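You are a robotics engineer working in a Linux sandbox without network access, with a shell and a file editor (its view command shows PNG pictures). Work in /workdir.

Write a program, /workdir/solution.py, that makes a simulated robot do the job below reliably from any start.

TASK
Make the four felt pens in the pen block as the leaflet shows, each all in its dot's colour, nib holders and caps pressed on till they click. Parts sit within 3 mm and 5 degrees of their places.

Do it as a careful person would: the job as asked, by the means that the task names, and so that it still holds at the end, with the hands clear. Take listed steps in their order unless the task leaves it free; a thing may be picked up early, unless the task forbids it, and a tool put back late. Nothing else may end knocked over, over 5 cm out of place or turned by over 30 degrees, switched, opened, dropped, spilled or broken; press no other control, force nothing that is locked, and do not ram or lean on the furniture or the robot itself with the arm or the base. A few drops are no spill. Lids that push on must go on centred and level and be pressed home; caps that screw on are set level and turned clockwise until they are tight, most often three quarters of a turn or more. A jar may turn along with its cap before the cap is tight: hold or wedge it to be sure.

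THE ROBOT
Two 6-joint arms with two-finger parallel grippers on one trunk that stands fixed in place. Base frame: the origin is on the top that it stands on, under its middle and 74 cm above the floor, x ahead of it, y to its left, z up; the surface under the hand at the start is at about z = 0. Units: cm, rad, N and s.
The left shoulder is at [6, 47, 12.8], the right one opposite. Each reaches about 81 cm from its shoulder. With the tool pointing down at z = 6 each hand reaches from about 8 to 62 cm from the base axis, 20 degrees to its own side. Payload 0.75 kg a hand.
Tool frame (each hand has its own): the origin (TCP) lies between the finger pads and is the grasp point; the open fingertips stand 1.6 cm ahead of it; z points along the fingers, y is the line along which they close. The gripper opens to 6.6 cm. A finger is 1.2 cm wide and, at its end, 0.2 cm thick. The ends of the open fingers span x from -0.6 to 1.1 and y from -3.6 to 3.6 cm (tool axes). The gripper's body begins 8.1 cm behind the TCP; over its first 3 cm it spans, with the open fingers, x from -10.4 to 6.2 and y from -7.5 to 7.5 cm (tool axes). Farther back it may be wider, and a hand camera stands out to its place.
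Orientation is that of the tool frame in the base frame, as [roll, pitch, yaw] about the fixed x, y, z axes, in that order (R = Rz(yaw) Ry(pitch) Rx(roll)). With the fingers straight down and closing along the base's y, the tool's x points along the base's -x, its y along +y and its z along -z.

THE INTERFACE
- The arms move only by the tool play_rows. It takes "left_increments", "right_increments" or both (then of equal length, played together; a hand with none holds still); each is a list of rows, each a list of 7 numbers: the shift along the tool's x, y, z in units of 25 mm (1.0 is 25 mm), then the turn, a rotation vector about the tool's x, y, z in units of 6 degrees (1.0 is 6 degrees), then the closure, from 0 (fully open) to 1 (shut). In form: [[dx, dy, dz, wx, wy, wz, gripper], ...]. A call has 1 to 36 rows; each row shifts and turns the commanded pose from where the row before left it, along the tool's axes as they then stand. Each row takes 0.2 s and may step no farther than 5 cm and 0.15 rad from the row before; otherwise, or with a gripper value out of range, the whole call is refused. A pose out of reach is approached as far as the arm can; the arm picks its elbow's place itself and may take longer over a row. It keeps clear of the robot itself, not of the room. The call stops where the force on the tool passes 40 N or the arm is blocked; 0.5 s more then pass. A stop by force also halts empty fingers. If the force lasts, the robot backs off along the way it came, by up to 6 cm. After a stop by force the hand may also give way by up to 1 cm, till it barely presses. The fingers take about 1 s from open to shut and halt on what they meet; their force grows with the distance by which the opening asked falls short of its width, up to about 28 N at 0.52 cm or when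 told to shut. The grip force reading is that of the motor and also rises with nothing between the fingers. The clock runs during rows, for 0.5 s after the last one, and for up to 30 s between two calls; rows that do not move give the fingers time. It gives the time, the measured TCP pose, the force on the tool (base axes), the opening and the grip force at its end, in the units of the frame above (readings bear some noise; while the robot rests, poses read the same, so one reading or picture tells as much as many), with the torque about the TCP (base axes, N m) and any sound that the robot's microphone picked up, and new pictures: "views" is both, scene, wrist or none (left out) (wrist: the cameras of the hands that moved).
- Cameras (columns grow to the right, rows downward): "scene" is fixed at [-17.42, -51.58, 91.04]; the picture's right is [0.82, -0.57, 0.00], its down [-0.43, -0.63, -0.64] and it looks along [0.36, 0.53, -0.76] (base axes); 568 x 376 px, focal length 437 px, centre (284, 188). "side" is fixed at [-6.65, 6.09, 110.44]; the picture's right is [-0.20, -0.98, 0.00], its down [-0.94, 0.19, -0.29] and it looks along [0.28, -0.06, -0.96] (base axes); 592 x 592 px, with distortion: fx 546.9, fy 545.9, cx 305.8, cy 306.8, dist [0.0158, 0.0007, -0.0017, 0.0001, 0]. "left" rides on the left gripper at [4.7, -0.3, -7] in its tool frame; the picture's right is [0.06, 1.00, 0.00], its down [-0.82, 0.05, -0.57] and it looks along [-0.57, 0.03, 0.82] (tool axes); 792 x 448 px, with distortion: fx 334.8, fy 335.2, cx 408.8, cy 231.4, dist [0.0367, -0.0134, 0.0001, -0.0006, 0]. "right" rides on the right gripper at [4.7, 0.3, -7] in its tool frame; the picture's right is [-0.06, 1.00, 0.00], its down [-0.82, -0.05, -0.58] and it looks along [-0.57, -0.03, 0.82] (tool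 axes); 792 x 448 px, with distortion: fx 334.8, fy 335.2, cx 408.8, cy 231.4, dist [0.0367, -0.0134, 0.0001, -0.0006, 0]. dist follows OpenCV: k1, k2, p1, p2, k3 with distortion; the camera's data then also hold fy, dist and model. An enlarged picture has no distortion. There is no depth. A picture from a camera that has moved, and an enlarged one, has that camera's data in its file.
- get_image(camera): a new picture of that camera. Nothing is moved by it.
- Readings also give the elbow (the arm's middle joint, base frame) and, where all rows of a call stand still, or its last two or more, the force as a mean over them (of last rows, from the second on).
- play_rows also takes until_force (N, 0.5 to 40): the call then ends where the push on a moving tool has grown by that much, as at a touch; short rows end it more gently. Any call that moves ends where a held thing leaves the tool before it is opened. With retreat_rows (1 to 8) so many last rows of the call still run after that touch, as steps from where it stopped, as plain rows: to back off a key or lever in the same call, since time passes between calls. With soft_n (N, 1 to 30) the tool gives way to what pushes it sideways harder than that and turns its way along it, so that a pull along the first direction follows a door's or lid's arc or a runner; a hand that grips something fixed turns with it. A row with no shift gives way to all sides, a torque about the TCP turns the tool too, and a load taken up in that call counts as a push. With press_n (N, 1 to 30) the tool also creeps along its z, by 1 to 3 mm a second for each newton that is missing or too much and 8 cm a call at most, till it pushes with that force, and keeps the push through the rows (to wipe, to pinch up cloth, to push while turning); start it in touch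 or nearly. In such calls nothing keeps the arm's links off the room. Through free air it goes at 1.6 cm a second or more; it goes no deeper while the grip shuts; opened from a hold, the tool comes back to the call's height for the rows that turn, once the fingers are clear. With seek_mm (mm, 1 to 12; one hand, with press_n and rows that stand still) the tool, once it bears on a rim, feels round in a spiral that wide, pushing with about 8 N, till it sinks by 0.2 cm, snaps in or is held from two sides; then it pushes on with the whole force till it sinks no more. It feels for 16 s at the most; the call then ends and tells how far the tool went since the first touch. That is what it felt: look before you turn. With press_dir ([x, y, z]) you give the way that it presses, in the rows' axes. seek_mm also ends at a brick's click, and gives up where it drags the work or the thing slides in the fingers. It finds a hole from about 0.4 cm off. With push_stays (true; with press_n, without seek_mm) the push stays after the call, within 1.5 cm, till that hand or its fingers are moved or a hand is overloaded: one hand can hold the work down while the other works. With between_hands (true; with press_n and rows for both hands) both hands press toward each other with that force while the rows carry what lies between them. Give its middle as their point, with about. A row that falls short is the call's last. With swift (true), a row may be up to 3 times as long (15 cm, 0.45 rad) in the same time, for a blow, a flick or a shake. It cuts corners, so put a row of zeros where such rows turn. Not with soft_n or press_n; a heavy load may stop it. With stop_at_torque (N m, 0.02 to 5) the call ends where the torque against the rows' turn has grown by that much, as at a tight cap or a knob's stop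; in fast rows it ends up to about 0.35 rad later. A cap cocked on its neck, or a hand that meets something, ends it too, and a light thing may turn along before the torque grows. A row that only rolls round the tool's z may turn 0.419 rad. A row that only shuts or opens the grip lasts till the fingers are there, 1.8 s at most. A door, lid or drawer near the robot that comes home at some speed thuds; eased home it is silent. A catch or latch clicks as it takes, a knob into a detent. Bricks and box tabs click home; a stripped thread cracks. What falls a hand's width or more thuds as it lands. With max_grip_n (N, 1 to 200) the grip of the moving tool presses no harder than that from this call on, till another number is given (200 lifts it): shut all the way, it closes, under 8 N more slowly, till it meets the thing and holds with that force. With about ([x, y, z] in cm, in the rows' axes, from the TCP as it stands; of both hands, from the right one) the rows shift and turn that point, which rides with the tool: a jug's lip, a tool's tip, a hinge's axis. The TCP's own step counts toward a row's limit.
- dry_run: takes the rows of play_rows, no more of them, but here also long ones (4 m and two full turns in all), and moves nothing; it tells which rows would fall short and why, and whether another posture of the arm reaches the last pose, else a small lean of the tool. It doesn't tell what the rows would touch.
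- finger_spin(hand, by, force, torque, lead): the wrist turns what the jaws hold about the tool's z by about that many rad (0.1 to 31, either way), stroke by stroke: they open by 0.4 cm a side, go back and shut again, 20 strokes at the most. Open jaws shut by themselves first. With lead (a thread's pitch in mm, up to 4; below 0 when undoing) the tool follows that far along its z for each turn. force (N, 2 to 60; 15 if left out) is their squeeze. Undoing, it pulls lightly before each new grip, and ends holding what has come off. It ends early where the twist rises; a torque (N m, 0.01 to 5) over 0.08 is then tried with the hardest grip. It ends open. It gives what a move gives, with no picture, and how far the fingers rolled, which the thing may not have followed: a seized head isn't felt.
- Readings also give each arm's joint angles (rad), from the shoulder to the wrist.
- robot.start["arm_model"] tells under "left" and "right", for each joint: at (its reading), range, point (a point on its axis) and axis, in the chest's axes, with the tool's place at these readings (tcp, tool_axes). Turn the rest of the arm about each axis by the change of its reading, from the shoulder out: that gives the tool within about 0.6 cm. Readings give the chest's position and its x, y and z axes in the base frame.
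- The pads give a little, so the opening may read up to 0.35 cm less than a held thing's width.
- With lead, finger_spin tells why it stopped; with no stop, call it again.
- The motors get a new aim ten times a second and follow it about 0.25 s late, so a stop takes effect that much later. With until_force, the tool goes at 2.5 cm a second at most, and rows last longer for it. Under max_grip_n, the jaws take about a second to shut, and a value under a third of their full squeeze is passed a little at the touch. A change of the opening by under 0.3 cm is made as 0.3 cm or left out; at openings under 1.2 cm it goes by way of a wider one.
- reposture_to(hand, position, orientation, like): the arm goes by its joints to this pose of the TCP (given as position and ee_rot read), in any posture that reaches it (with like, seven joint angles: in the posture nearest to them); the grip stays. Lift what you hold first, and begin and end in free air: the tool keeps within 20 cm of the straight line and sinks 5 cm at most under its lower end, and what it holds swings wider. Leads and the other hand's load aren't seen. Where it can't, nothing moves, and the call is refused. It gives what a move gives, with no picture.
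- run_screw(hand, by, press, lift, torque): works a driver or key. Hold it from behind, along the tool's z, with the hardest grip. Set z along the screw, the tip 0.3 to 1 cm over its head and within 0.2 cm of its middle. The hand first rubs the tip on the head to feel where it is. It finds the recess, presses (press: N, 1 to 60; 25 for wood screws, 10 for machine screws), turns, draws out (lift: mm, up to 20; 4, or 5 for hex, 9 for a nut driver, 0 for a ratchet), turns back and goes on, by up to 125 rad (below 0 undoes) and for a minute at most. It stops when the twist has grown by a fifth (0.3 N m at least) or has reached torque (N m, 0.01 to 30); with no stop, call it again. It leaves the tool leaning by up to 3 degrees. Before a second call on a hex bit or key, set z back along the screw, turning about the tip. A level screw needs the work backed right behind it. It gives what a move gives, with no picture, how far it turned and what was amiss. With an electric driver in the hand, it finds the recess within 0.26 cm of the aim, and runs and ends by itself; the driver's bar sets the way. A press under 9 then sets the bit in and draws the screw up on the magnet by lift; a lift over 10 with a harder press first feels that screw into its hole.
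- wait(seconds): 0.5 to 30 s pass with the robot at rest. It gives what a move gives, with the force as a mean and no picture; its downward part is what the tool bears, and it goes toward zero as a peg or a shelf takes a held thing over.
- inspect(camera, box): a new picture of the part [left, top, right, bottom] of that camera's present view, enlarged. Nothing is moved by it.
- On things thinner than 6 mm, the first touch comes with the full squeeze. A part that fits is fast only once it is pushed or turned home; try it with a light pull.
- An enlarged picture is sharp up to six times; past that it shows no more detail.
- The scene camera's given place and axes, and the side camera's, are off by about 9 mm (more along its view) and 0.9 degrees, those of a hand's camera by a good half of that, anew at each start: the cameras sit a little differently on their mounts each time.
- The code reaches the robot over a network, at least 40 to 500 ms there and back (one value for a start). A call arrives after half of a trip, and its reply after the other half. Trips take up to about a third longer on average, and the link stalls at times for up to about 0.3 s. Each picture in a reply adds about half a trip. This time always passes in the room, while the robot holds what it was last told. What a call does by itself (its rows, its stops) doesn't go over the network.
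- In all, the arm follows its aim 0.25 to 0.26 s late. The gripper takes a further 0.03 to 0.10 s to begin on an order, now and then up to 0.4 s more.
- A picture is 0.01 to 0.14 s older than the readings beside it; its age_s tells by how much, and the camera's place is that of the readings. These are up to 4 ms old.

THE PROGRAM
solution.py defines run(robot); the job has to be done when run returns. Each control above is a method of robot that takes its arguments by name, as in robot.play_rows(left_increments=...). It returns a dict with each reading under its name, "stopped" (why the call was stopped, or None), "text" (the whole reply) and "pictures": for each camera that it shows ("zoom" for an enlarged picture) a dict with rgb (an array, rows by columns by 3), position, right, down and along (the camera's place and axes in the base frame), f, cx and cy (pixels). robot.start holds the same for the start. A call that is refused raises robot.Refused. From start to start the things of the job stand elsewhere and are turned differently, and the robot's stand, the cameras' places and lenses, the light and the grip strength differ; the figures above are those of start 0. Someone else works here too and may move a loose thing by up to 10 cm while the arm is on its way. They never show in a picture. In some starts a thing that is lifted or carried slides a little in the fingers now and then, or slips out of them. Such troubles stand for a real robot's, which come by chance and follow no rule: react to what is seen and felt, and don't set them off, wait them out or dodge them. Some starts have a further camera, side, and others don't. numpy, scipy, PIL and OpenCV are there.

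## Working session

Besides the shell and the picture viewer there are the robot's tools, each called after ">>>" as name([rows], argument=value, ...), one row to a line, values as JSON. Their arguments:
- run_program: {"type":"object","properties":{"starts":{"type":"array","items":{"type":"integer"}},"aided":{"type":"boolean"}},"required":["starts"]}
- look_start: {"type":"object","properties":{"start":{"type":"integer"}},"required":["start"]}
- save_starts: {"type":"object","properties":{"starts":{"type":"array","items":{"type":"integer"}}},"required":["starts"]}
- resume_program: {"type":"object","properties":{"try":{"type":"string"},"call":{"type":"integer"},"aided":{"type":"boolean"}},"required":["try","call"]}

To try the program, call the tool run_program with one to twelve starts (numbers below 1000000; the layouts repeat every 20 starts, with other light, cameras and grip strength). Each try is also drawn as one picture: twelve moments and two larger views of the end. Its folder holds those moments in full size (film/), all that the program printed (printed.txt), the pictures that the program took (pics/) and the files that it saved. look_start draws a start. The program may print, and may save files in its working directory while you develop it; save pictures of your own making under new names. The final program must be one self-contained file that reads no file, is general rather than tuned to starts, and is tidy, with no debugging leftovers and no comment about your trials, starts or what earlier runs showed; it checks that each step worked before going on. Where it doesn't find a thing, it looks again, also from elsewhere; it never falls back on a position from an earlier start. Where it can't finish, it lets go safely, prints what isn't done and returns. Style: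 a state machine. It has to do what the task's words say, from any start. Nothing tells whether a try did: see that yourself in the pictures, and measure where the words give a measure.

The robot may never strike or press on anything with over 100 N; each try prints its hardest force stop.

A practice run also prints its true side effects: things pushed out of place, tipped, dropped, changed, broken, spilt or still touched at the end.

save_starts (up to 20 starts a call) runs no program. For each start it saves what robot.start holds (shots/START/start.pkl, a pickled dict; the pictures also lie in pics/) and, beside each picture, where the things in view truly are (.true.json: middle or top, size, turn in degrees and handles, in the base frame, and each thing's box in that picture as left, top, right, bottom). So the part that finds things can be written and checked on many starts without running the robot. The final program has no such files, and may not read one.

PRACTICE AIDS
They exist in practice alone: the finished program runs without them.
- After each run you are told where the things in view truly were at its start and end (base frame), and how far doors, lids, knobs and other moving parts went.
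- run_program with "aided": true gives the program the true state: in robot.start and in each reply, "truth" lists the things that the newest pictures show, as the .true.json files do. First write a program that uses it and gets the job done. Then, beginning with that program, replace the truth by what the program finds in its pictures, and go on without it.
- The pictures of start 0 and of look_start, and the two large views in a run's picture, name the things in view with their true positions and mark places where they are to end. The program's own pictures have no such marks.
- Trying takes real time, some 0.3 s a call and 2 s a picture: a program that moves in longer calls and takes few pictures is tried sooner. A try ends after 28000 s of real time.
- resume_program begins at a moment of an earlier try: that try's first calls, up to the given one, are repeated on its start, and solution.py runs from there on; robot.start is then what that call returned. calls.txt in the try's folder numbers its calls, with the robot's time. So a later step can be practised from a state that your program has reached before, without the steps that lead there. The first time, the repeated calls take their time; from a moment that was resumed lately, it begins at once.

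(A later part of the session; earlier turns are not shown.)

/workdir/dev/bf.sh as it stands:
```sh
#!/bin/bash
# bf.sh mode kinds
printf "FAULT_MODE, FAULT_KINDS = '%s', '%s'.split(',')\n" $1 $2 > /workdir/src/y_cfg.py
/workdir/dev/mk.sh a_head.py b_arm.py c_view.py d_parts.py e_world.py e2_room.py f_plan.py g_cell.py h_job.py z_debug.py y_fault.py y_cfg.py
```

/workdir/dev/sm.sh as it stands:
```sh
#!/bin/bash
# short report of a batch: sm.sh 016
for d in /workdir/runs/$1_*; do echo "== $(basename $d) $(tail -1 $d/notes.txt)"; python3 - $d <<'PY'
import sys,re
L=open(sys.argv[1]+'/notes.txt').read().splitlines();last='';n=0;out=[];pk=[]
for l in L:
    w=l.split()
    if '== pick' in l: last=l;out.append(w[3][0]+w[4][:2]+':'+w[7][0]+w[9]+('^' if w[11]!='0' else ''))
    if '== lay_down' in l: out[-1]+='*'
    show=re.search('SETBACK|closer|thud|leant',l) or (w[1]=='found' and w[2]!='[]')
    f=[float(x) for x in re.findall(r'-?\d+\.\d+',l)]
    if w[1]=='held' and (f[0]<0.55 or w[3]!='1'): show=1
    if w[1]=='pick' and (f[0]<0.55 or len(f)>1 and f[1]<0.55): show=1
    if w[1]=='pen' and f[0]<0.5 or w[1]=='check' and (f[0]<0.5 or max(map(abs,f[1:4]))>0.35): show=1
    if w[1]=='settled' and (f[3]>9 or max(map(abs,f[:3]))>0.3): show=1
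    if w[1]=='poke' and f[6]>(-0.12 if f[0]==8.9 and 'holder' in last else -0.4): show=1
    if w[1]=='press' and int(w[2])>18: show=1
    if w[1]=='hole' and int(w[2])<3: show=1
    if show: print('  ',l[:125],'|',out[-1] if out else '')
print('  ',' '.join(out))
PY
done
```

```bash
cd /workdir; dev/sm.sh 023; grep -A12 "== put_back" runs/023_start58/notes.txt | cut -c1-150 | head -70
```

```text
== 023_start51 v175 cpu 147.55
   v30 poke 3.00 [-0.06  0.04  0.42] [ 0.06 -0.28  0.11] 1.00 | bba:l25
   v43 SETBACK injected refusal | yba:l0
   v46 SETBACK injected refusal | yba:l0
   v64 poke 8.90 [-0.07  0.03  0.56] [ 0.08 -0.09 -0.37] 1.40 | bco:l45^
   v76 SETBACK injected refusal | yco:l15
   v79 SETBACK injected refusal | yco:l15
   v91 poke 8.90 [0.03 0.04 0.48] [ 0.14 -0.16 -0.11] 5.50 | rco:l15
   v103 SETBACK injected refusal | yho:r65^
   v106 SETBACK injected refusal | yho:r65^
   v112 held 0.55 4 [-0.06  0.00 -0.02 -0.01  0.01] | gho:r65
   v142 SETBACK injected refusal | bca:r35^
   v145 SETBACK injected refusal | bca:r35^
   v156 pick 0.00 0.02 | rca:r35^
   v156 SETBACK the red cap is not where it was | rca:r35^
   v169 settled [0.35 0.16 0.20] 0.40 | rca:r45^
   bba:l25 gba:l15 yba:l0* yba:l15 rba:l0 bco:l45^ gco:l25 yco:l15* yco:l25 rco:l15 rho:r55^ yho:r65^* gho:r65 bho:r45^ yho:r65 yca:r55^ gca:r15^ bca:r35^* bca:r45^ rca:r90* rca:r35^ rca:r45^
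== 023_start58 v163 cpu 100.78
   v36 poke 3.00 [-0.05  0.05  0.45] [-0.03 -0.06 -0.38] -0.10 | gba:l15
   v42 SETBACK injected refusal | yba:l15
   v45 SETBACK injected refusal | yba:l15
   v57 poke 3.00 [-0.03 -0.05  0.56] [ 0.11  0.01 -0.32] 4.20 | rba:l0
   v63 SETBACK injected refusal | bco:l45^
   v66 SETBACK injected refusal | bco:l45^
   v102 SETBACK injected refusal | yho:r0
   v105 SETBACK injected refusal | yho:r0
   v130 SETBACK injected refusal | rca:r55^
   v133 SETBACK injected refusal | rca:r55^
   bba:l35 gba:l15 yba:l15* yba:l25 rba:l0 bco:l45^* gco:l25 yco:l15 bco:r55^ rco:l15 rho:r55^ yho:r0* yho:r15^ gho:r78^ bho:r65^ rca:r55^* yca:r45^ gca:r55^ bca:r78^ rca:r90^* rca:l45^
v46 == put_back yellow barrel cpu 31 
v46 poke 2.40 [-0.07  0.03  0.45] [-0.02 -0.05 -0.90] 1.20
v46 ways [1.8]
v46 == pick yellow barrel cpu 31 left lean 25 roll 0 h 7.0
v48 pick 0.96 0.74 [ 0.07  0.00 -0.06] [ 0.00 -0.00  1.00]
v48 settled [ 0.05 -0.12 -0.04] 2.30
v48 lookouts [-3.00  0.00  0.00] 0.88 [2.12 2.12 0.00] 0.83
v49 held 0.72 1 [ 0.05 -0.05  0.15 -0.01 -0.01]
v50 held 0.70 1 [-0.00  0.00  0.00  0.00 -0.00]
v50 hole 5 [-0.02 -0.01  0.07]
v51 held 0.71 1 [-0.02 -0.02  0.01 -0.00  0.00]
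v51 poke 3.00 [-0.04 -0.05  0.62] [ 0.01 -0.10 -0.60] 2.80
v51 seat 0.00 [ 0.02 -0.09  0.08] 2.20
--
v67 == put_back blue core cpu 39 
v67 poke 2.40 [0.02 0.01 0.35] [ 0.01 -0.00 -0.92] 1.80
v67 ways [7.4, 1.8]
v67 == pick green core cpu 39 left lean 25 roll 0 h 8.9
v69 pick 1.00 0.82 [-0.14  0.10  0.05] [ 0.00 -0.00  1.00]
v69 settled [-0.08 -0.05  0.12] 2.30
v69 lookouts [0.00 4.50 0.00] 0.82 [-4.16  1.72  0.00] 0.76
v70 held 0.78 1 [ 0.10  0.03 -0.09  0.00  0.01]
v71 held 0.78 1 [ 0.01  0.02 -0.05  0.00  0.01]
v71 pen 0.83 [-0.02 -0.05 -0.03] [-0.01  0.01  1.00]
v72 held 0.78 1 [ 0.01  0.01 -0.01  0.00  0.00]
v72 poke 8.90 [-0.07  0.01  0.45] [-0.00  0.04 -0.77] 2.60
v72 seat 1.07 [ 0.01 -0.02  0.15] 1.70
--
v106 == put_back yellow holder cpu 55 
v106 poke 1.20 [-0.02 -0.05  0.53] [ 0.07 -0.02 -0.77] 2.70
v106 ways [1.9]
v106 == pick yellow holder cpu 56 right lean 15 roll 3 h 1.5
v108 pick 0.87 0.73 [ 0.05 -0.05  0.10] [ 0.00 -0.00  1.00]
v108 settled [ 0.05 -0.04  0.03] 1.80
v108 lookouts [-0.00 -2.00  0.00] 0.92 [-3.00  0.00  0.00] 0.88
v109 held 0.68 1 [-0.08  0.03 -0.02 -0.00 -0.01]
v110 held 0.67 1 [ 0.00 -0.00  0.01 -0.00  0.00]
v110 pen 0.74 [ 0.01 -0.02 -0.02] [ 0.01 -0.01  1.00]
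v111 held 0.68 1 [ 0.01 -0.00  0.05 -0.00  0.00]
v111 poke 10.15 [-0.00  0.01  0.68] [ 0.02 -0.03 -0.98] 3.00
v111 poke 8.90 [ 0.04 -0.00  0.55] [ 0.14  0.15 -0.31] 9.80
--
v134 == put_back red cap cpu 70 
v134 ways [11.2, 3.9]
v134 == pick yellow cap cpu 72 right lean 45 roll 3 h 2.3
v136 pick 0.87 0.74 [-0.05  0.01 -0.09] [ 0.78  0.63 -0.01]
v136 settled [ 0.03 -0.02  0.01] 0.40
v136 lookouts [-3.18 -3.18  0.00] 0.75 [-0.00 -6.00  0.00] 0.70
v137 held 0.68 1 [ 0.06  0.04 -0.04  0.00 -0.00]
v138 held 0.67 1 [ 0.02  0.02 -0.01  0.00 -0.00]
v138 pen 0.61 [ 0.00 -0.05 -0.05] [-0.00 -0.01  1.00]
v139 held 0.66 1 [-0.01 -0.01 -0.00 -0.00  0.00]
v139 poke 12.58 [ 0.05 -0.01  0.61] [-0.00  0.03 -0.72] 1.70
v139 seat [-0.06  0.06  0.14] 2.20 0
v139 press 6 [-0.03  0.04 -0.04] 7.70 0
```

```bash
cd /workdir/dev; ./bf.sh drop barrel,core,holder,cap
```

```text
2228 ../solution.py
```

>>> run_program(starts=[40,41,44,45])

```text
start 40: the program ran to its end; ended at 1506 s after 742 calls; force stops 0; side effects: none; picture: runs/024_start40/film.png
truly, at the start (base frame, cm): red pen barrel middle [30.2, 34.3, 5.3], turned -82.0 degrees; red ink core middle [22.6, 38.3, 5.7], turned -82.0 degrees; yellow pen barrel middle [28.8, 44.2, 5.3], turned -82.0 degrees; yellow ink core middle [23.9, 28.4, 5.7], turned -82.0 degrees; green pen barrel middle [30.9, 29.4, 5.3], turned -82.0 degrees; green ink core middle [21.9, 43.3, 5.7], turned -82.0 degrees; blue pen barrel middle [29.5, 39.3, 5.3], turned -82.0 degrees; blue ink core middle [23.3, 33.4, 5.7], turned -82.0 degrees; red nib holder middle [35.1, -10.6, 0.9], turned 151.0 degrees; red jumbo cap middle [15.3, -13.4, 1.1], turned 97.0 degrees; yellow nib holder middle [23.8, -22.9, 1.6], turned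 100.0 degrees; yellow jumbo cap middle [32.6, -33.9, 1.8], turned 0.0 degrees; green nib holder middle [23.5, -30.5, 3.1], turned -90.0 degrees; green jumbo cap middle [30.5, -25.5, 2.8], turned -90.0 degrees; blue nib holder middle [33.6, 10.3, 0.8], turned 147.0 degrees; blue jumbo cap middle [37.6, -18.1, 1.1], turned 57.0 degrees
truly, at the end (base frame, cm): red pen barrel middle [27.4, 11.7, 5.5], turned 135.0 degrees; red ink core middle [27.4, 11.7, 6.3], turned -15.0 degrees; yellow pen barrel middle [27.4, 6.9, 5.5], turned -153.0 degrees; yellow ink core middle [27.4, 6.9, 6.3], turned -147.0 degrees; green pen barrel middle [27.4, 2.1, 5.5], turned -121.0 degrees; green ink core middle [27.3, 2.1, 6.3], turned 17.0 degrees; blue pen barrel middle [27.4, -2.7, 5.5], turned -152.0 degrees; blue ink core middle [27.4, -2.6, 6.3], turned -1.0 degrees; red nib holder middle [27.4, 11.7, 11.3], turned 36.0 degrees; red jumbo cap middle [27.4, 11.8, 12.6], turned 65.0 degrees; yellow nib holder middle [27.4, 6.9, 11.3], turned -83.0 degrees; yellow jumbo cap middle [27.4, 6.9, 12.6], turned -104.0 degrees; green nib holder middle [27.4, 2.1, 11.3], turned 170.0 degrees; green jumbo cap middle [27.4, 2.1, 12.6], turned 170.0 degrees; blue nib holder middle [27.4, -2.7, 11.3], turned 156.0 degrees; blue jumbo cap middle [27.4, -2.7, 12.6], turned -23.0 degrees
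Setback: injected drop.
Setback: injected drop.
Setback: injected drop.
Setback: injected drop.
Setback: the red cap is not where it was.
All four pens are made.

start 41: the program ran to its end; ended at 2304 s after 1343 calls; force stops 0; side effects: none; picture: runs/024_start41/film.png
truly, at the start (base frame, cm): red pen barrel middle [30.7, 30.0, 5.3], turned -86.0 degrees; red ink core middle [23.3, 34.5, 5.7], turned -86.0 degrees; yellow pen barrel middle [29.9, 40.0, 5.3], turned -86.0 degrees; yellow ink core middle [24.1, 24.5, 5.7], turned -86.0 degrees; green pen barrel middle [31.0, 25.1, 5.3], turned -86.0 degrees; green ink core middle [22.9, 39.5, 5.7], turned -86.0 degrees; blue pen barrel middle [30.3, 35.0, 5.3], turned -86.0 degrees; blue ink core middle [23.7, 29.5, 5.7], turned -86.0 degrees; red nib holder middle [25.7, -20.6, 0.8], turned -68.0 degrees; red jumbo cap middle [29.1, -23.3, 1.8], turned -90.0 degrees; yellow nib holder middle [24.8, -30.1, 3.1], turned -91.0 degrees; yellow jumbo cap middle [31.8, -35.2, 2.8], turned -91.0 degrees; green nib holder middle [24.8, -35.1, 3.1], turned -91.0 degrees; green jumbo cap middle [31.5, -27.2, 1.8], turned 39.0 degrees; blue nib holder middle [36.2, -44.7, 0.8], turned 16.0 degrees; blue jumbo cap middle [27.7, -42.9, 1.8], turned 111.0 degrees
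truly, at the end (base frame, cm): red pen barrel middle [27.4, 6.8, 5.5], turned 15.0 degrees; red ink core middle [27.5, 6.7, 6.3], turned 128.0 degrees; yellow pen barrel middle [27.3, 1.9, 5.5], turned 9.0 degrees; yellow ink core middle [27.3, 1.8, 6.3], turned 130.0 degrees; green pen barrel middle [27.4, -2.9, 5.5], turned 66.0 degrees; green ink core middle [27.4, -2.9, 6.3], turned -24.0 degrees; blue pen barrel middle [27.4, -7.7, 5.5], turned -164.0 degrees; blue ink core middle [23.9, 29.5, 5.7], turned -83.0 degrees; red nib holder middle [27.4, 6.8, 11.3], turned -67.0 degrees; red jumbo cap middle [27.4, 6.8, 12.6], turned -58.0 degrees; yellow nib holder middle [27.3, 1.9, 11.2], turned 159.0 degrees; yellow jumbo cap middle [27.3, 1.9, 12.6], turned -93.0 degrees; green nib holder middle [27.4, -2.9, 11.3], turned 180.0 degrees; green jumbo cap middle [27.4, -2.9, 12.6], turned -117.0 degrees; blue nib holder middle [36.2, -44.7, 0.8], turned 16.0 degrees; blue jumbo cap middle [27.7, -42.9, 1.9], turned 111.0 degrees
Setback: injected drop.
Setback: the blue core does not go in.
Setback: the blue core does not go in.
Setback: the blue core does not go in.
Setback: the blue core does not go in.
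Setback: the blue core does not go in.
Setback: the blue core does not go in.
Setback: injected drop.
Setback: the left arm cannot follow that line.
Setback: the yellow core is not where it was.
Setback: injected drop.
Setback: injected drop.
Not done: blue core, blue holder, blue cap

start 44: the program ran to its end; ended at 1477 s after 691 calls; force stops 0; side effects: none; picture: runs/024_start44/film.png
truly, at the start (base frame, cm): red pen barrel middle [33.9, 33.5, 5.3], turned -91.0 degrees; red ink core middle [27.0, 38.6, 5.7], turned -91.0 degrees; yellow pen barrel middle [34.0, 43.5, 5.3], turned -91.0 degrees; yellow ink core middle [26.8, 28.6, 5.7], turned -91.0 degrees; green pen barrel middle [33.8, 28.5, 5.3], turned -91.0 degrees; green ink core middle [27.0, 43.6, 5.7], turned -91.0 degrees; blue pen barrel middle [34.0, 38.5, 5.3], turned -91.0 degrees; blue ink core middle [26.9, 33.6, 5.7], turned -91.0 degrees; red nib holder middle [40.5, -13.2, 0.8], turned 1.0 degrees; red jumbo cap middle [37.1, -37.9, 1.8], turned 51.0 degrees; yellow nib holder middle [29.6, -33.0, 1.6], turned -46.0 degrees; yellow jumbo cap middle [36.4, -30.2, 2.8], turned -83.0 degrees; green nib holder middle [32.2, -22.3, 1.6], turned 56.0 degrees; green jumbo cap middle [35.8, -25.3, 2.8], turned -83.0 degrees; blue nib holder middle [27.9, -41.4, 0.8], turned -35.0 degrees; blue jumbo cap middle [41.0, -8.6, 1.1], turned -3.0 degrees
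truly, at the end (base frame, cm): red pen barrel middle [32.5, 11.7, 5.5], turned 14.0 degrees; red ink core middle [32.5, 11.8, 6.3], turned -27.0 degrees; yellow pen barrel middle [32.5, 6.9, 5.5], turned -15.0 degrees; yellow ink core middle [32.5, 7.0, 6.3], turned -136.0 degrees; green pen barrel middle [32.4, 2.1, 5.5], turned 41.0 degrees; green ink core middle [32.5, 2.1, 6.3], turned -18.0 degrees; blue pen barrel middle [32.4, -2.6, 5.5], turned 108.0 degrees; blue ink core middle [32.3, -2.6, 6.3], turned 107.0 degrees; red nib holder middle [32.5, 11.7, 11.3], turned 64.0 degrees; red jumbo cap middle [32.5, 11.7, 12.6], turned -70.0 degrees; yellow nib holder middle [32.5, 6.9, 11.3], turned -76.0 degrees; yellow jumbo cap middle [32.5, 6.9, 12.6], turned -92.0 degrees; green nib holder middle [32.4, 2.1, 11.2], turned -105.0 degrees; green jumbo cap middle [32.4, 2.1, 12.6], turned 147.0 degrees; blue nib holder middle [32.4, -2.6, 11.3], turned 142.0 degrees; blue jumbo cap middle [32.4, -2.6, 12.6], turned -60.0 degrees
Setback: injected drop.
Setback: injected drop.
Setback: injected drop.
Setback: injected drop.
All four pens are made.

start 45: the program ran to its end; ended at 2463 s after 1549 calls; force stops 0; side effects: none; picture: runs/024_start45/film.png
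truly, at the start (base frame, cm): red pen barrel middle [34.5, 18.3, 5.3], turned -90.0 degrees; red ink core middle [27.4, 23.2, 5.7], turned -90.0 degrees; yellow pen barrel middle [34.4, 28.3, 5.3], turned -90.0 degrees; yellow ink core middle [27.5, 13.2, 5.7], turned -90.0 degrees; green pen barrel middle [34.5, 13.3, 5.3], turned -90.0 degrees; green ink core middle [27.4, 28.2, 5.7], turned -90.0 degrees; blue pen barrel middle [34.4, 23.3, 5.3], turned -90.0 degrees; blue ink core middle [27.5, 18.2, 5.7], turned -90.0 degrees; red nib holder middle [33.0, -34.1, 1.6], turned 88.0 degrees; red jumbo cap middle [21.6, -38.7, 1.1], turned -168.0 degrees; yellow nib holder middle [28.2, -42.0, 3.1], turned -101.0 degrees; yellow jumbo cap middle [34.1, -48.3, 2.8], turned -101.0 degrees; green nib holder middle [27.3, -46.9, 3.1], turned -101.0 degrees; green jumbo cap middle [35.1, -43.4, 2.8], turned -101.0 degrees; blue nib holder middle [39.8, -29.8, 0.8], turned -73.0 degrees; blue jumbo cap middle [19.0, -28.0, 1.1], turned 106.0 degrees
truly, at the end (base frame, cm): red pen barrel middle [32.4, -3.2, 5.5], turned -106.0 degrees; red ink core middle [32.3, -3.3, 6.3], turned 122.0 degrees; yellow pen barrel middle [32.5, -8.1, 5.5], turned 75.0 degrees; yellow ink core middle [27.7, 12.8, 5.7], turned -125.0 degrees; green pen barrel middle [32.4, -12.9, 5.5], turned 133.0 degrees; green ink core middle [32.4, -12.9, 6.3], turned 18.0 degrees; blue pen barrel middle [32.4, -17.7, 5.5], turned 2.0 degrees; blue ink core middle [32.4, -17.7, 6.3], turned -52.0 degrees; red nib holder middle [32.4, -3.2, 11.2], turned -81.0 degrees; red jumbo cap middle [32.4, -3.3, 12.6], turned -15.0 degrees; yellow nib holder middle [28.2, -42.0, 3.1], turned -101.0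 degrees; yellow jumbo cap middle [34.1, -48.3, 2.8], turned -101.0 degrees; green nib holder middle [32.4, -12.9, 11.3], turned 169.0 degrees; green jumbo cap middle [32.4, -17.7, 12.6], turned 152.0 degrees; blue nib holder middle [32.4, -17.7, 11.3], turned -157.0 degrees; blue jumbo cap middle [19.0, -28.0, 1.1], turned 106.0 degrees
Setback: injected drop.
Setback: the yellow barrel sticks on its way in.
Setback: the yellow barrel sticks on its way in.
Setback: injected drop.
Setback: the yellow core does not go in.
Setback: the yellow core does not go in.
Setback: the yellow core does not go in.
Setback: the yellow core does not go in.
Setback: the yellow core does not go in.
Setback: the yellow core does not go in.
Setback: injected drop.
Setback: the red cap is not where it was.
Setback: injected drop.
Setback: the blue core is not to be seen.
Setback: the blue core is not to be seen.
Setback: the blue core is not to be seen.
Setback: the blue core is not to be seen.
Setback: the green cap is not to be seen.
Setback: the green cap is not to be seen.
Not done: yellow core, blue core, yellow holder, blue holder, yellow cap, green cap, blue cap
```

```bash
cd /workdir; for s in 41 45; do echo "=== $s"; grep -E "DROP|SETBACK|== pick|== put|== lay|found|FAULTS|closer|heard: thud|FLIP" runs/024_start$s/notes.txt | cut -c1-130; done
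```

```text
=== 41
v-1 FAULTS {'made': 1, ('barrel', 'blue'): ['drop', 0.2147953969843081, 2], ('core', 'yellow'): ['drop', 0.8217832087714524, 2], (
v25 found [] [27.96 32.75  0.05] [ 28.51 -32.80  -0.03] [43.71 -3.25  0.17] (np.float64(69.25), np.float64(-68.75))
v25 == pick blue barrel cpu 23 left lean 15 roll 0 h 7.0
v27 DROP [33.17 30.15 20.79]
v27 SETBACK injected drop
v38 found [] [27.96 32.50  0.06] [ 28.61 -32.80  -0.02] [43.46 -3.00  0.19] (np.float64(69.0), np.float64(-68.75))
v38 == pick blue barrel cpu 28 left lean 65 roll 3 h 7.0
v44 == pick green barrel cpu 36 left lean 0 roll 0 h 7.0
v50 == pick yellow barrel cpu 40 left lean 0 roll 0 h 7.0
v56 == pick red barrel cpu 42 left lean 0 roll 0 h 7.0
v62 == pick blue core cpu 45 left lean 25 roll 0 h 8.9
v83 SETBACK the blue core does not go in
v102 SETBACK the blue core does not go in
v102 == lay_down blue core cpu 58 
v103 == put_back blue core cpu 59 
v103 == pick blue core cpu 59 left lean 25 roll 0 h 8.9
v124 SETBACK the blue core does not go in
v143 SETBACK the blue core does not go in
v143 == lay_down blue core cpu 71 
v144 == put_back blue core cpu 71 
v144 == pick blue core cpu 72 left lean 45 roll 3 h 8.9
v165 SETBACK the blue core does not go in
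v184 SETBACK the blue core does not go in
v184 == lay_down blue core cpu 87 
v185 == put_back blue core cpu 87 
v185 == pick green core cpu 88 left lean 15 roll 0 h 8.9
v191 == pick yellow core cpu 91 left lean 0 roll 0 h 8.9
v193 DROP [28.86  3.41 18.55]
v193 SETBACK injected drop
v193 SETBACK the left arm cannot follow that line
v207 closer yellow core [29.97  3.18  7.57] True
v207 found [] [27.96 33.00  0.08] [ 28.51 -32.60  -0.03] [43.71 -3.00  0.16] (np.float64(69.0), np.float64(-68.75))
v207 == pick yellow core cpu 99 left lean 15 roll 0 h 8.9
v208 SETBACK the yellow core is not where it was
v219 found [] [27.96 32.75  0.06] [ 28.61 -32.70  -0.02] [43.71 -3.00  0.19] (np.float64(69.25), np.float64(-69.0))
v219 == pick yellow core cpu 105 right lean 15 roll 0 h 8.9
v225 == pick red core cpu 107 left lean 0 roll 0 h 8.9
v231 == pick yellow holder cpu 111 right lean 15 roll 3 h 1.1
v238 == pick green holder cpu 116 right lean 0 roll 0 h 1.1
v240 DROP [ 28.77 -28.81   9.91]
v240 SETBACK injected drop
v251 found [] [27.96 32.50  0.06] [ 28.56 -32.70  -0.03] [43.46 -3.00  0.19] (np.float64(68.25), np.float64(-68.5))
v251 == pick green holder cpu 124 right lean 15 roll 3 h 1.1
v257 == pick red holder cpu 135 right lean 90 roll 0 h 1.1
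v259 == lay_down red holder cpu 136 
v260 == pick red holder cpu 137 right lean 45 roll 3 h 1.1
v266 == pick red cap cpu 142 right lean 45 roll 3 h 1.6
v272 == pick yellow cap cpu 148 right lean 15 roll 3 h 2.3
v274 DROP [ 32.77 -10.53  17.70]
v274 heard: thud
v274 SETBACK injected drop
v285 found [] [28.21 32.00  0.06] [ 28.51 -32.65  -0.03] [43.71 -3.25  0.17] (np.float64(69.25), np.float64(-68.75))
v285 == pick yellow cap cpu 156 right lean 55 roll 3 h 2.3
v291 == pick green cap cpu 160 right lean 35 roll 3 h 2.3
=== 45
v-1 FAULTS {'made': 1, ('barrel', 'yellow'): ['drop', 0.22337185575771412, 2], ('core', 'yellow'): ['drop', 0.2958023583605474, 2]
v25 found [] [30.96 21.02  0.00] [ 30.76 -45.73  -0.19] [ 48.46 -15.98   0.21] (np.float64(72.25), np.float64(-78.5))
v25 == pick blue barrel cpu 28 left lean 45 roll 0 h 7.0
v31 == pick green barrel cpu 32 left lean 35 roll 0 h 7.0
v37 == pick yellow barrel cpu 35 left lean 25 roll 0 h 7.0
v39 DROP [35.15 26.60 22.25]
v39 heard: thud
v39 SETBACK injected drop
v54 found [] [31.21 20.52  0.00] [ 30.91 -45.68  -0.20] [ 48.21 -15.98   0.21] (np.float64(72.25), np.float64(-78.5))
v54 == pick yellow barrel cpu 41 left lean 55 roll 3 h 7.0
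v59 SETBACK the yellow barrel sticks on its way in
v63 SETBACK the yellow barrel sticks on its way in
v63 == lay_down yellow barrel cpu 52 
v64 == pick yellow barrel cpu 56 left lean 45 roll 0 h 7.0
v70 == pick red barrel cpu 59 left lean 15 roll 0 h 7.0
v76 == pick blue core cpu 61 right lean 65 roll 3 h 8.9
v86 == pick green core cpu 66 left lean 35 roll 0 h 8.0
v92 == pick yellow core cpu 68 left lean 25 roll 0 h 8.9
v94 DROP [27.85 12.80 17.46]
v94 SETBACK injected drop
v105 found [] [31.21 20.52  0.00] [ 30.81 -45.23  -0.19] [ 48.21 -16.23   0.21] (np.float64(72.25), np.float64(-78.25))
v105 == pick yellow core cpu 74 right lean 25 roll 0 h 8.0
v126 SETBACK the yellow core does not go in
v145 SETBACK the yellow core does not go in
v145 == lay_down yellow core cpu 86 
v146 == put_back yellow core cpu 87 
v146 == pick yellow core cpu 87 left lean 35 roll 0 h 8.0
v167 SETBACK the yellow core does not go in
v186 SETBACK the yellow core does not go in
v186 == lay_down yellow core cpu 100 
v187 == put_back yellow core cpu 100 
v187 == pick yellow core cpu 101 left lean 25 roll 0 h 8.9
v208 SETBACK the yellow core does not go in
v227 SETBACK the yellow core does not go in
v227 == lay_down yellow core cpu 113 
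v228 == put_back yellow core cpu 114 
v228 == pick red core cpu 115 left lean 15 roll 0 h 8.9
v234 == pick red holder cpu 118 right lean 45 roll 3 h 1.1
v240 == pick green holder cpu 122 right lean 15 roll 3 h 1.5
v246 == pick blue holder cpu 125 right lean 55 roll 3 h 1.1
v248 DROP [ 38.77 -23.64  13.53]
v248 heard: thud, thud, thud
v248 SETBACK injected drop
v259 found [] [31.21 20.52  0.02] [ 30.81 -45.63  -0.20] [ 48.21 -16.23   0.19] (np.float64(72.5), np.float64(-78.25))
v259 == pick blue holder cpu 136 right lean 120 roll 0 h 1.1
v261 == lay_down blue holder cpu 137 
v262 == pick blue holder cpu 139 right lean 45 roll 3 h 1.1
v268 == pick red cap cpu 143 right lean 45 roll 3 h 2.3
v269 SETBACK the red cap is not where it was
v280 found [] [31.21 20.27  0.02] [ 30.91 -45.53  -0.19] [ 48.21 -16.23   0.21] (np.float64(72.5), np.float64(-78.5))
v280 == pick red cap cpu 149 right lean 65 roll 3 h 2.3
v286 == pick green cap cpu 155 right lean 15 roll 3 h 2.3
v288 DROP [ 32.05 -18.12  19.90]
v288 SETBACK injected drop
v311 found [('core', 'blue'), ('holder', 'blue'), ('cap', 'green')] [31.21 20.27  0.02] [ 30.76 -45.48  -0.19] [ 48.21 -16.23   0.
v311 SETBACK the blue core is not to be seen
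v334 found [('core', 'blue'), ('holder', 'blue'), ('cap', 'green')] [31.21 20.27  0.02] [ 30.81 -45.73  -0.20] [ 48.46 -16.23   0.
v334 SETBACK the blue core is not to be seen
v357 found [('core', 'blue'), ('holder', 'blue'), ('cap', 'green')] [30.96 20.27  0.02] [ 30.86 -45.23  -0.19] [ 48.21 -15.98   0.
v357 SETBACK the blue core is not to be seen
v380 found [('core', 'blue'), ('holder', 'blue'), ('cap', 'green')] [31.21 20.27  0.02] [ 30.66 -45.53  -0.19] [ 48.21 -15.98   0.
v380 SETBACK the blue core is not to be seen
v403 found [('core', 'blue'), ('holder', 'blue'), ('cap', 'green')] [31.21 20.27  0.00] [ 30.91 -45.63  -0.20] [ 47.96 -15.98   0.
v403 SETBACK the green cap is not to be seen
v417 closer blue core [ 18.28 -26.02   0.60] False
v429 found [('core', 'blue'), ('holder', 'blue'), ('cap', 'green')] [31.21 20.27  0.00] [ 30.76 -45.23  -0.19] [ 48.21 -16.23   0.
v429 SETBACK the green cap is not to be seen
```

View /workdir/runs/024_start45/film.png

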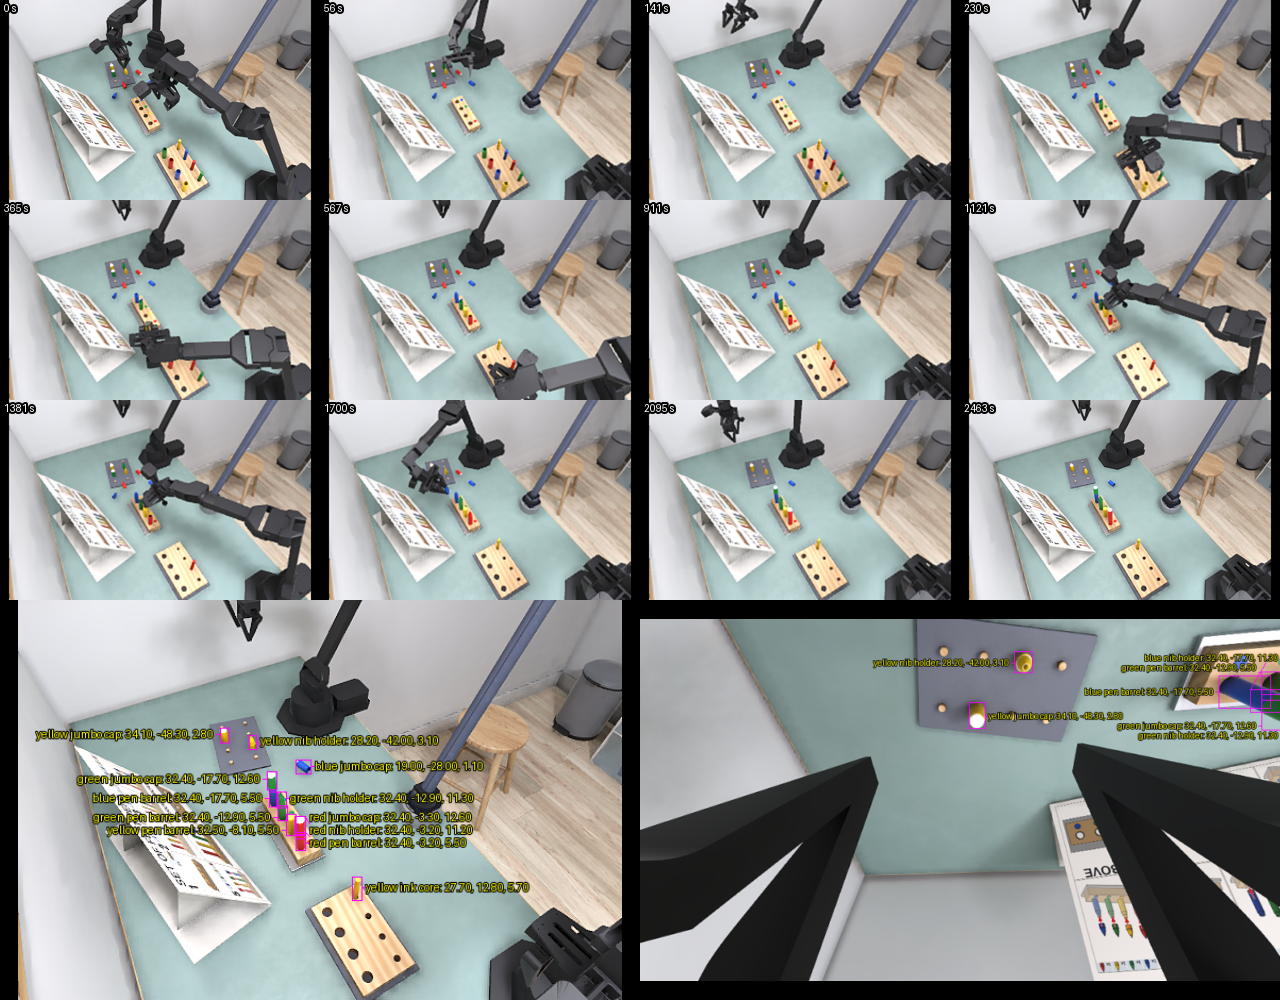

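```bash
cd /workdir/dev; cat mont.py; cat > pics.py <<'E'
import sys,glob,cv2,numpy as np
out=sys.argv[1];ims=[]
for a in sys.argv[2:]:
    run,ids=a.split(':')
    files=sorted(glob.glob(f'/workdir/runs/{run}/pics/*_zoom.png'),key=lambda f:int(f.split('/')[-1].split('_')[0]))
    for i in ids.split(','):
        im=cv2.resize(cv2.imread(files[int(i)]),(528,299));cv2.putText(im,f'{run[-2:]} v{i}',(4,16),0,0.5,(0,255,255),1);ims.append(im)
while len(ims)%3: ims.append(0*ims[0])
cv2.imwrite(out,np.vstack([np.hstack(ims[i:i+3]) for i in range(0,len(ims),3)]))
E
python3 pics.py /workdir/viz/m1.png 024_start41:39,40,41,44,65,66 024_start45:55,56,57,65,66,108
```

```text
import sys, numpy as np, cv2
def mont(files,out,cols=3,scale=1.0,label=True):
    ims=[]
    for f in files:
        a=cv2.imread(f) if isinstance(f,str) else f
        if scale!=1: a=cv2.resize(a,None,fx=scale,fy=scale,interpolation=cv2.INTER_AREA if scale<1 else cv2.INTER_CUBIC)
        if label and isinstance(f,str): cv2.putText(a,f.split('/')[-1][:-4],(3,14),0,0.5,(255,0,255),1)
        ims.append(a)
    H=max(a.shape[0] for a in ims);W=max(a.shape[1] for a in ims)
    rows=(len(ims)+cols-1)//cols
    o=np.zeros((rows*H,cols*W,3),np.uint8)
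    for k,a in enumerate(ims): o[(k//cols)*H:(k//cols)*H+a.shape[0],(k%cols)*W:(k%cols)*W+a.shape[1]]=a
    cv2.imwrite(out,o)
if __name__=='__main__':
    mont(sys.argv[4:],sys.argv[1],int(sys.argv[2]),float(sys.argv[3]))
```

View /workdir/viz/m1.png

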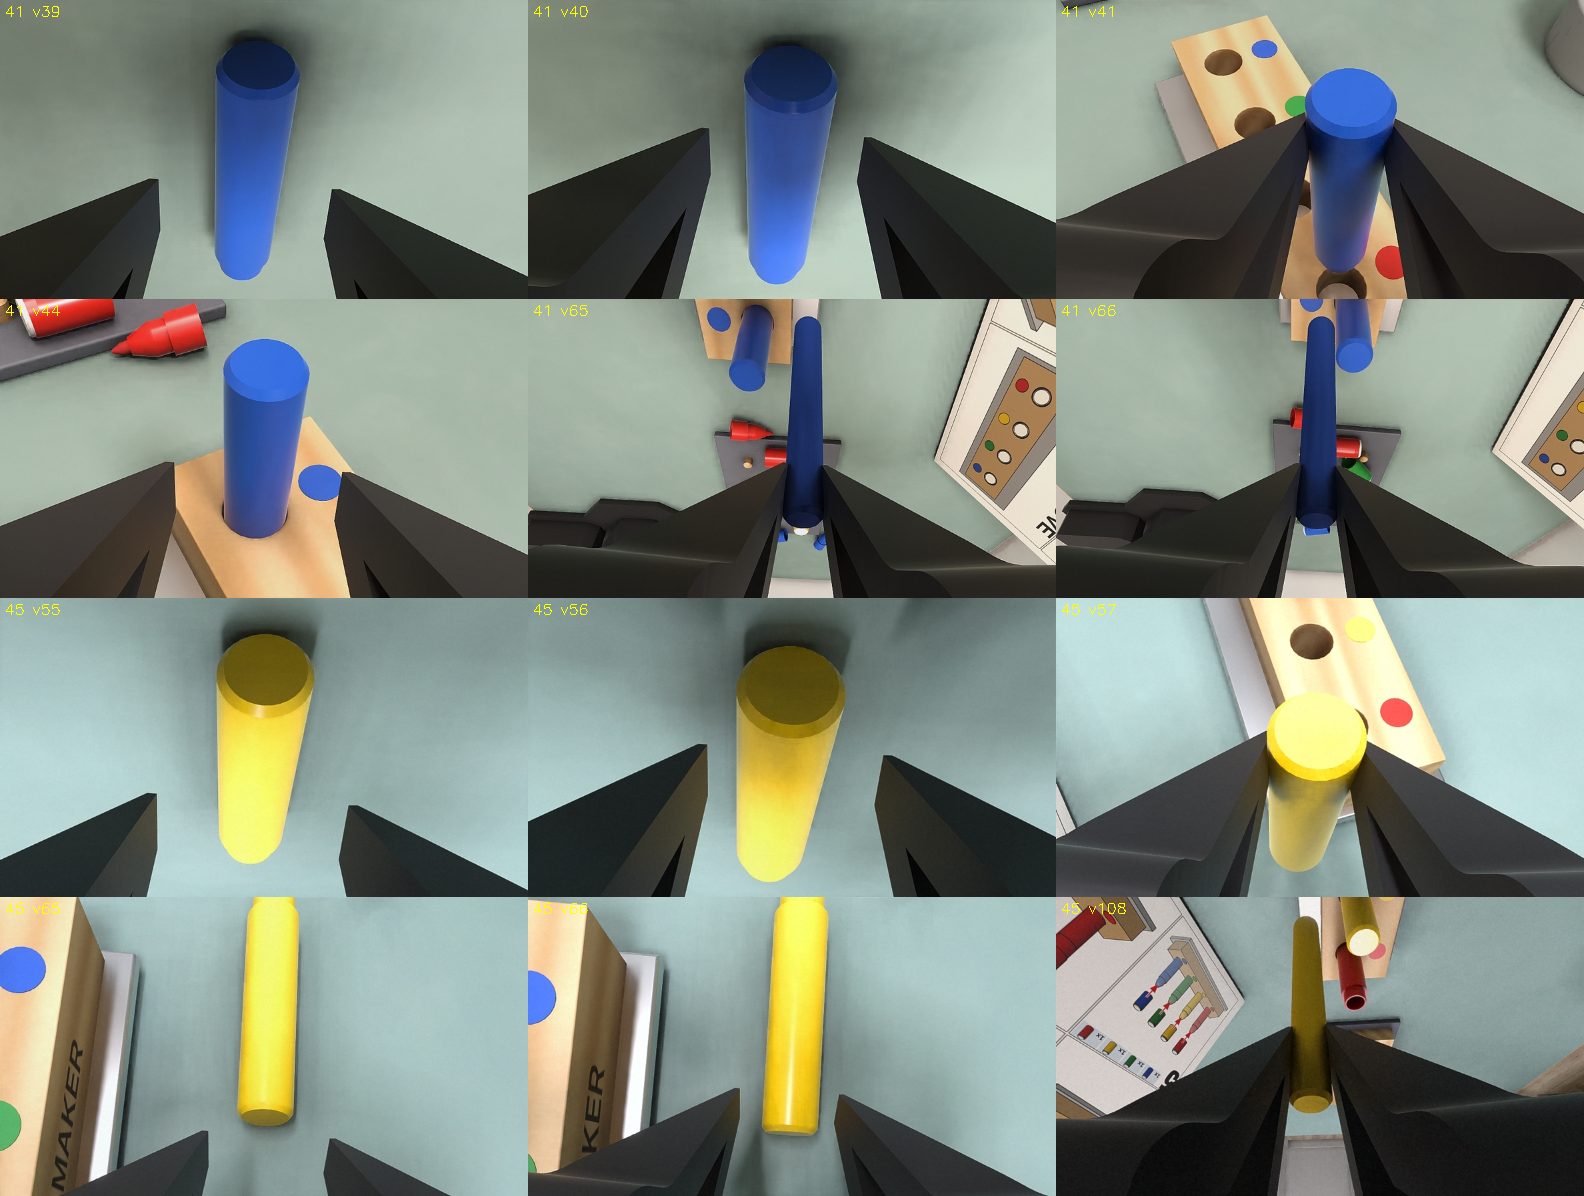

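```bash
cd /workdir; for s in 40 44; do echo "=== $s"; grep -E -A1 "DROP|== pick" runs/024_start$s/notes.txt | grep -E -A2 "DROP|barrel|core" | grep -E "DROP|pick" | cut -c1-130; done; grep -E -A1 "== pick blue barrel" runs/015_start22/notes.txt | cut -c1-130
```

```text
=== 40
v25 == pick blue barrel cpu 31 left lean 0 roll 0 h 7.0
v27 pick 0.55 0.72 [-0.27  0.02 -0.01] [ 0.00 -0.01  1.00]
v31 == pick green barrel cpu 34 left lean 0 roll 0 h 7.0
v33 pick 0.78 0.65 [-0.12  0.04 -0.05] [ 0.00 -0.00  1.00]
v37 == pick yellow barrel cpu 37 left lean 0 roll 0 h 7.0
v39 pick 0.79 0.69 [-0.34 -0.01  0.20] [-0.01  0.01  1.00]
v43 == pick red barrel cpu 40 left lean 0 roll 0 h 7.0
v45 pick 0.93 0.72 [-0.19  0.13 -0.12] [-0.00  0.00  1.00]
v45 DROP [30.84 13.93 14.57]
v56 == pick red barrel cpu 46 left lean 15 roll 0 h 7.0
v58 pick 0.96 0.71 [-0.07 -0.05  0.10] [0.00 0.00 1.00]
v62 == pick blue core cpu 49 left lean 15 roll 0 h 8.9
v64 pick 1.00 0.79 [-0.12 -0.08 -0.00] [-0.00  0.00  1.00]
v68 == pick green core cpu 51 left lean 0 roll 0 h 8.9
v70 pick 1.00 0.79 [-0.11  0.04 -0.13] [-0.00  0.00  1.00]
v74 == pick yellow core cpu 54 left lean 0 roll 0 h 8.9
v76 pick 0.98 0.76 [-0.09 -0.04  0.03] [ 0.00 -0.00  1.00]
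v80 == pick red core cpu 57 left lean 0 roll 0 h 8.9
v82 pick 1.00 0.78 [-0.20  0.08 -0.12] [0.00 0.00 1.00]
v82 DROP [26.69 19.13 16.10]
v93 == pick red core cpu 63 left lean 15 roll 0 h 8.9
v95 pick 0.99 0.82 [-0.14 -0.00 -0.14] [0.01 0.00 1.00]
v114 DROP [37.63  2.51 10.33]
v142 DROP [14.72 -7.13  9.04]
=== 44
v25 == pick blue barrel cpu 27 left lean 15 roll 0 h 7.0
v27 pick 0.62 0.73 [ 0.02  0.13 -0.06] [-0.01  0.01  1.00]
v31 == pick green barrel cpu 30 left lean 0 roll 0 h 7.0
v33 pick 0.71 0.65 [ 0.07 -0.07  0.01] [0.00 0.00 1.00]
v37 == pick yellow barrel cpu 33 left lean 0 roll 0 h 7.0
v39 pick 0.94 0.70 [0.04 0.01 0.09] [0.00 0.00 1.00]
v43 == pick red barrel cpu 36 left lean 0 roll 0 h 7.0
v45 pick 0.96 0.70 [ 0.09 -0.04 -0.01] [0.00 0.00 1.00]
v45 DROP [35.01 11.46 10.04]
v50 == pick blue core cpu 41 left lean 15 roll 0 h 8.9
v52 pick 1.00 0.80 [ 0.04  0.13 -0.01] [-0.00 -0.00  1.00]
v56 == pick green core cpu 43 left lean 15 roll 0 h 8.9
v58 pick 1.00 0.77 [-0.06  0.02  0.08] [ 0.00 -0.00  1.00]
v62 == pick yellow core cpu 46 left lean 0 roll 0 h 8.9
v64 pick 0.99 0.75 [ 0.03 -0.07  0.01] [-0.00  0.00  1.00]
v64 DROP [30.97 11.63 18.43]
v75 == pick red core cpu 52 left lean 0 roll 0 h 8.9
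v77 pick 1.00 0.78 [ 0.06 -0.03  0.05] [ 0.00 -0.00  1.00]
v81 == pick yellow core cpu 56 left lean 65 roll 3 h 8.0
v83 pick 0.91 0.70 [-0.05 -0.08 -0.05] [0.71 0.71 0.02]
v95 DROP [ 33.75 -14.60  10.65]
v139 DROP [26.48  3.24 20.84]
v37 == pick blue barrel cpu 19 left lean 15 roll 0 h 7.0
v39 pick 0.61 0.74 [ 0.29 -0.08  0.03] [-0.00 -0.01  1.00]
--
v181 == pick blue barrel cpu 114 right lean 90 roll 3 h 7.0
v183 pick 0.93 0.57 [-0.12 -0.21 -0.09] [0.00 1.00 0.03]
--
v206 == pick blue barrel cpu 129 right lean 90 roll 0 h 7.0
v208 pick 0.89 0.59 [-0.09  0.11 -0.01] [0.00 1.00 0.04]
--
v209 == pick blue barrel cpu 131 right lean 65 roll 3 h 7.0
v211 pick 0.90 0.63 [0.00 0.28 0.01] [ 0.01 -1.00  0.01]
```

```bash
cd /workdir; cat src/c_view.py | sed -n 1,150p; cat dev/ov.py | head -40
```

```text
# ---------------------------------------------------------------- pictures

def camera_pose(picture):
    axes = np.array([picture["right"], picture["down"], picture["along"]]).T
    return frame(from_rotvec(to_rotvec(axes)), picture["position"])


def chroma(rgb):
    """Log ratios red / green and green / blue, which shading leaves nearly unchanged."""
    logs = np.log(rgb + 8.0)
    return logs[..., 0] - logs[..., 1], logs[..., 1] - logs[..., 2]


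def tint(rgb, colour):
    """How strongly pixels show a pen colour; above 1 they count as that colour."""
    a, b = chroma(rgb)
    if colour == "red":
        return (a - 0.5 * np.maximum(b, 0)) / 0.35
    if colour == "yellow":
        return (b - 1.2 * np.abs(a - 0.05)) / 0.5
    if colour == "green":
        return np.minimum(-a, 2 * b) / 0.33
    return (-b - 0.3 * np.maximum(a, 0)) / 0.4


def woody(rgb):
    a, b = chroma(rgb)
    return (a > -0.03) & (a < 0.5) & (b > 0.06) & (b < 0.75) & (rgb[..., 0] > 60)


def sample(image, pixels):
    """Interpolated values of an image; zero outside it."""
    spots = pixels.reshape(-1, 2).astype(np.float32)
    padded = np.pad(spots, ((0, 256 - len(spots) % 256), (0, 0))).reshape(-1, 256, 2)
    values = cv2.remap(image, padded, None, cv2.INTER_LINEAR).reshape(padded.size // 2, -1)
    return values[:len(spots)].reshape(pixels.shape[:-1] + image.shape[2:])


def blobs(mask, least):
    """Middle, pixel count and box of each connected patch of a mask."""
    _, _, stats, middles = cv2.connectedComponentsWithStats(mask.astype(np.uint8))
    return [(middle, row[4], row[:4]) for middle, row in zip(middles[1:], stats[1:])
            if row[4] >= least]


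def finger_slice(z, opening):
    """Corners of the cross-section of the finger on the +y side."""
    back = TIP - z
    low, high = -0.55 - 0.365 * min(back, 6.9), 0.55 + 0.23 * min(back, 5.3) + 0.9 * (back > 6)
    inner, outer = opening / 2 + 0.085 * back, opening / 2 + min(0.15 + 0.44 * back, 2.7)
    return np.array([[x, y, z] for x in (low, high) for y in (inner, outer)])


class View:
    """An undistorted picture from a hand camera, with the arm's state when it was taken."""

    def __init__(self, arm, picture):
        self.arm, self.q, self.opening = arm, arm.q, arm.opening
        self.rgb = cv2.GaussianBlur(picture["rgb"].astype(np.float32), (0, 0), 0.7)
        self.f = picture["f"]
        self.centre = np.array([picture["cx"], picture["cy"]]) - 0.5
        self.masks = {}
        self.update()
        self.clear = np.zeros(self.rgb.shape[:2], np.uint8)
        self.clear[2:-2, 2:-2] = 1
        finger = np.vstack([finger_slice(z, self.opening) for z in (TIP, -3.7, -5.3)])
        for side in (1, -1):
            corners = self.project(apply(self.tool, finger * [1, side, 1]))
            cv2.fillConvexPoly(self.clear, cv2.convexHull(np.int32(corners)), 0)

    def update(self):
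        """Place the picture by the arm's present calibration."""
        self.tool = self.arm.pose(self.q)
        self.pose = self.tool @ self.arm.mount
        self.eye = self.pose[:3, 3]

    def project(self, points, pose=None):
        pose = self.pose if pose is None else pose
        local = (points - pose[:3, 3]) @ pose[:3, :3]
        return self.centre + self.f * local[..., :2] / np.maximum(local[..., 2:], 0.3)

    def ray(self, pixels):
        slopes = (np.asarray(pixels) - self.centre) / self.f
        return slopes @ self.pose[:3, :2].T + self.pose[:3, 2]

    def ground(self, pixels, height):
        """Where the rays through pixels meet a level plane."""
        rays = self.ray(pixels)
        return self.eye + rays * (height - self.eye[2]) / np.minimum(rays[..., 2:], -1e-3)

    def scale(self, point):
        """Pixels per cm near a point."""
        return self.f / max((point - self.eye) @ self.pose[:3, 2], 1.0)

    def shows(self, points):
        return sample(self.clear, self.project(points)) > 0

    def covers(self, points):
        """Whether points are in the picture, be it in front of the fingers or behind them."""
        pixels = self.project(points)
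        return ((pixels > 4) & (pixels < np.array(self.clear.shape[::-1]) - 4)).all(-1)

    def mask(self, colour):
        if colour not in self.masks:
            level = np.clip(tint(self.rgb, colour) * 1.5 - 1, 0, 1) * (self.rgb.max(2) > 22)
            self.masks[colour] = level.astype(np.float32)
        return self.masks[colour]

    def gradients(self, blur):
        """Products of the picture's gradients (xx, 2xy, yy), after a blur in pixels."""
        image = cv2.GaussianBlur(np.sqrt(self.rgb + 4), (0, 0), max(blur, 0.3))
        x, y = cv2.Sobel(image, -1, 1, 0) / 8, cv2.Sobel(image, -1, 0, 1) / 8
        return np.dstack([(x * x).sum(2), 2 * (x * y).sum(2), (y * y).sum(2)]) * (blur**2 + 1.2)

    def edges(self, pixels, normals, reach, colour=None, sheen=0.0):
        """Offset along each normal to the likeliest edge, and how trustworthy it is.

        With a colour, only edges that have it on the inner side alone are taken; it may begin
        only some pixels (sheen) inside, as glossy parts mirror their surroundings at the rim.
        """
        step = max(0.5, reach / 16)
        along = np.arange(-int(reach / step) - 8, int(reach / step) + 9) * step
        spots = pixels[:, None] + along[:, None] * normals[:, None]
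        profile = sample(self.rgb, spots)
        slope = length(profile[:, 10:-6] - profile[:, 6:-10])
        merit = slope / (slope + 40)
        if colour:
            shade = sample(self.mask(colour), spots)
            deep = sample(self.mask(colour), spots[:, 8:-8] - sheen * normals[:, None])
            merit *= np.max([shade[:, 2:-14], shade[:, 5:-11], deep], 0) * (1 - shade[:, 14:-2])
        clear = sample(self.clear, spots)
        merit *= (clear[:, :-16] > 0) & (clear[:, 16:] > 0)
        along = along[8:-8]
        rows = np.arange(len(pixels))[:, None]
        best = np.argmax(merit * np.exp(-0.5 * (along / reach) ** 2), 1)[:, None]
        near = np.clip(best + np.arange(-3, 4), 0, len(along) - 1)
        peak = slope[rows, near]
        peak = np.maximum(peak - 0.7 * peak.max(1, keepdims=True), 0) + 1e-9
        return (peak * along[near]).sum(1) / peak.sum(1), merit[rows, best][:, 0]


class Chart:
    """A map of the table from several views: 1 where a test holds, -1 where not, 0 unseen."""

    CELL = 0.25
    X, Y = np.arange(-5, 90, CELL), np.arange(-105, 75, CELL)

    def __init__(self, views, height, test, any_view):
        points = np.stack(np.meshgrid(self.X, self.Y, height), -1)[:, :, 0]
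        votes, count = np.zeros((2,) + points.shape[:2], np.float32)
# overlay: python3 ov.py run first last [scale] ; draws the known parts (at next view's state) on the views
import sys
from off import *
def draw(v,meta,col=(255,0,255)):
    im=v.raw.copy()
    parts=[S.Part(*p) for p in meta['parts']]
    if meta['in_hand'] is not None and v.meta['in_hand'] is not None:
        parts.append(S.Part(*meta['part'],v.tool@meta['in_hand']))
    for p in parts:
        if not v.shows(p.ends).any(): continue
        pts,_=p.outline(v,[o for o in parts if o is not p],0.25)
        pts=pts[pts[:,2]>S.SUNK*(p.standing and p.long)]
        for x,y in v.project(pts): cv2.circle(im,(int(round(x)),int(round(y))),1,col,-1)
    return im
if __name__=='__main__':
    run='/workdir/runs/'+sys.argv[1];L,arms,V=load(run)
    idx=[]
    for a in sys.argv[2].split(','):
        b=a.split('-');idx+=list(range(int(b[0]),int(b[-1])+1))
    ims=[]
    for i in idx:
        im=draw(V[i],V[min(i+1,len(V)-1)].meta if V[min(i+1,len(V)-1)].tag==V[i].tag else V[i].meta) if len(sys.argv)<6 else V[i].raw.copy()
        cv2.putText(im,'%d %s'%(i,V[i].tag),(3,24),0,0.9,(255,0,255),2);ims.append(im)
    mont(ims,'/tmp/ov.png',int(sys.argv[4]) if len(sys.argv)>4 else 2,float(sys.argv[3]) if len(sys.argv)>3 else 0.75)
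```

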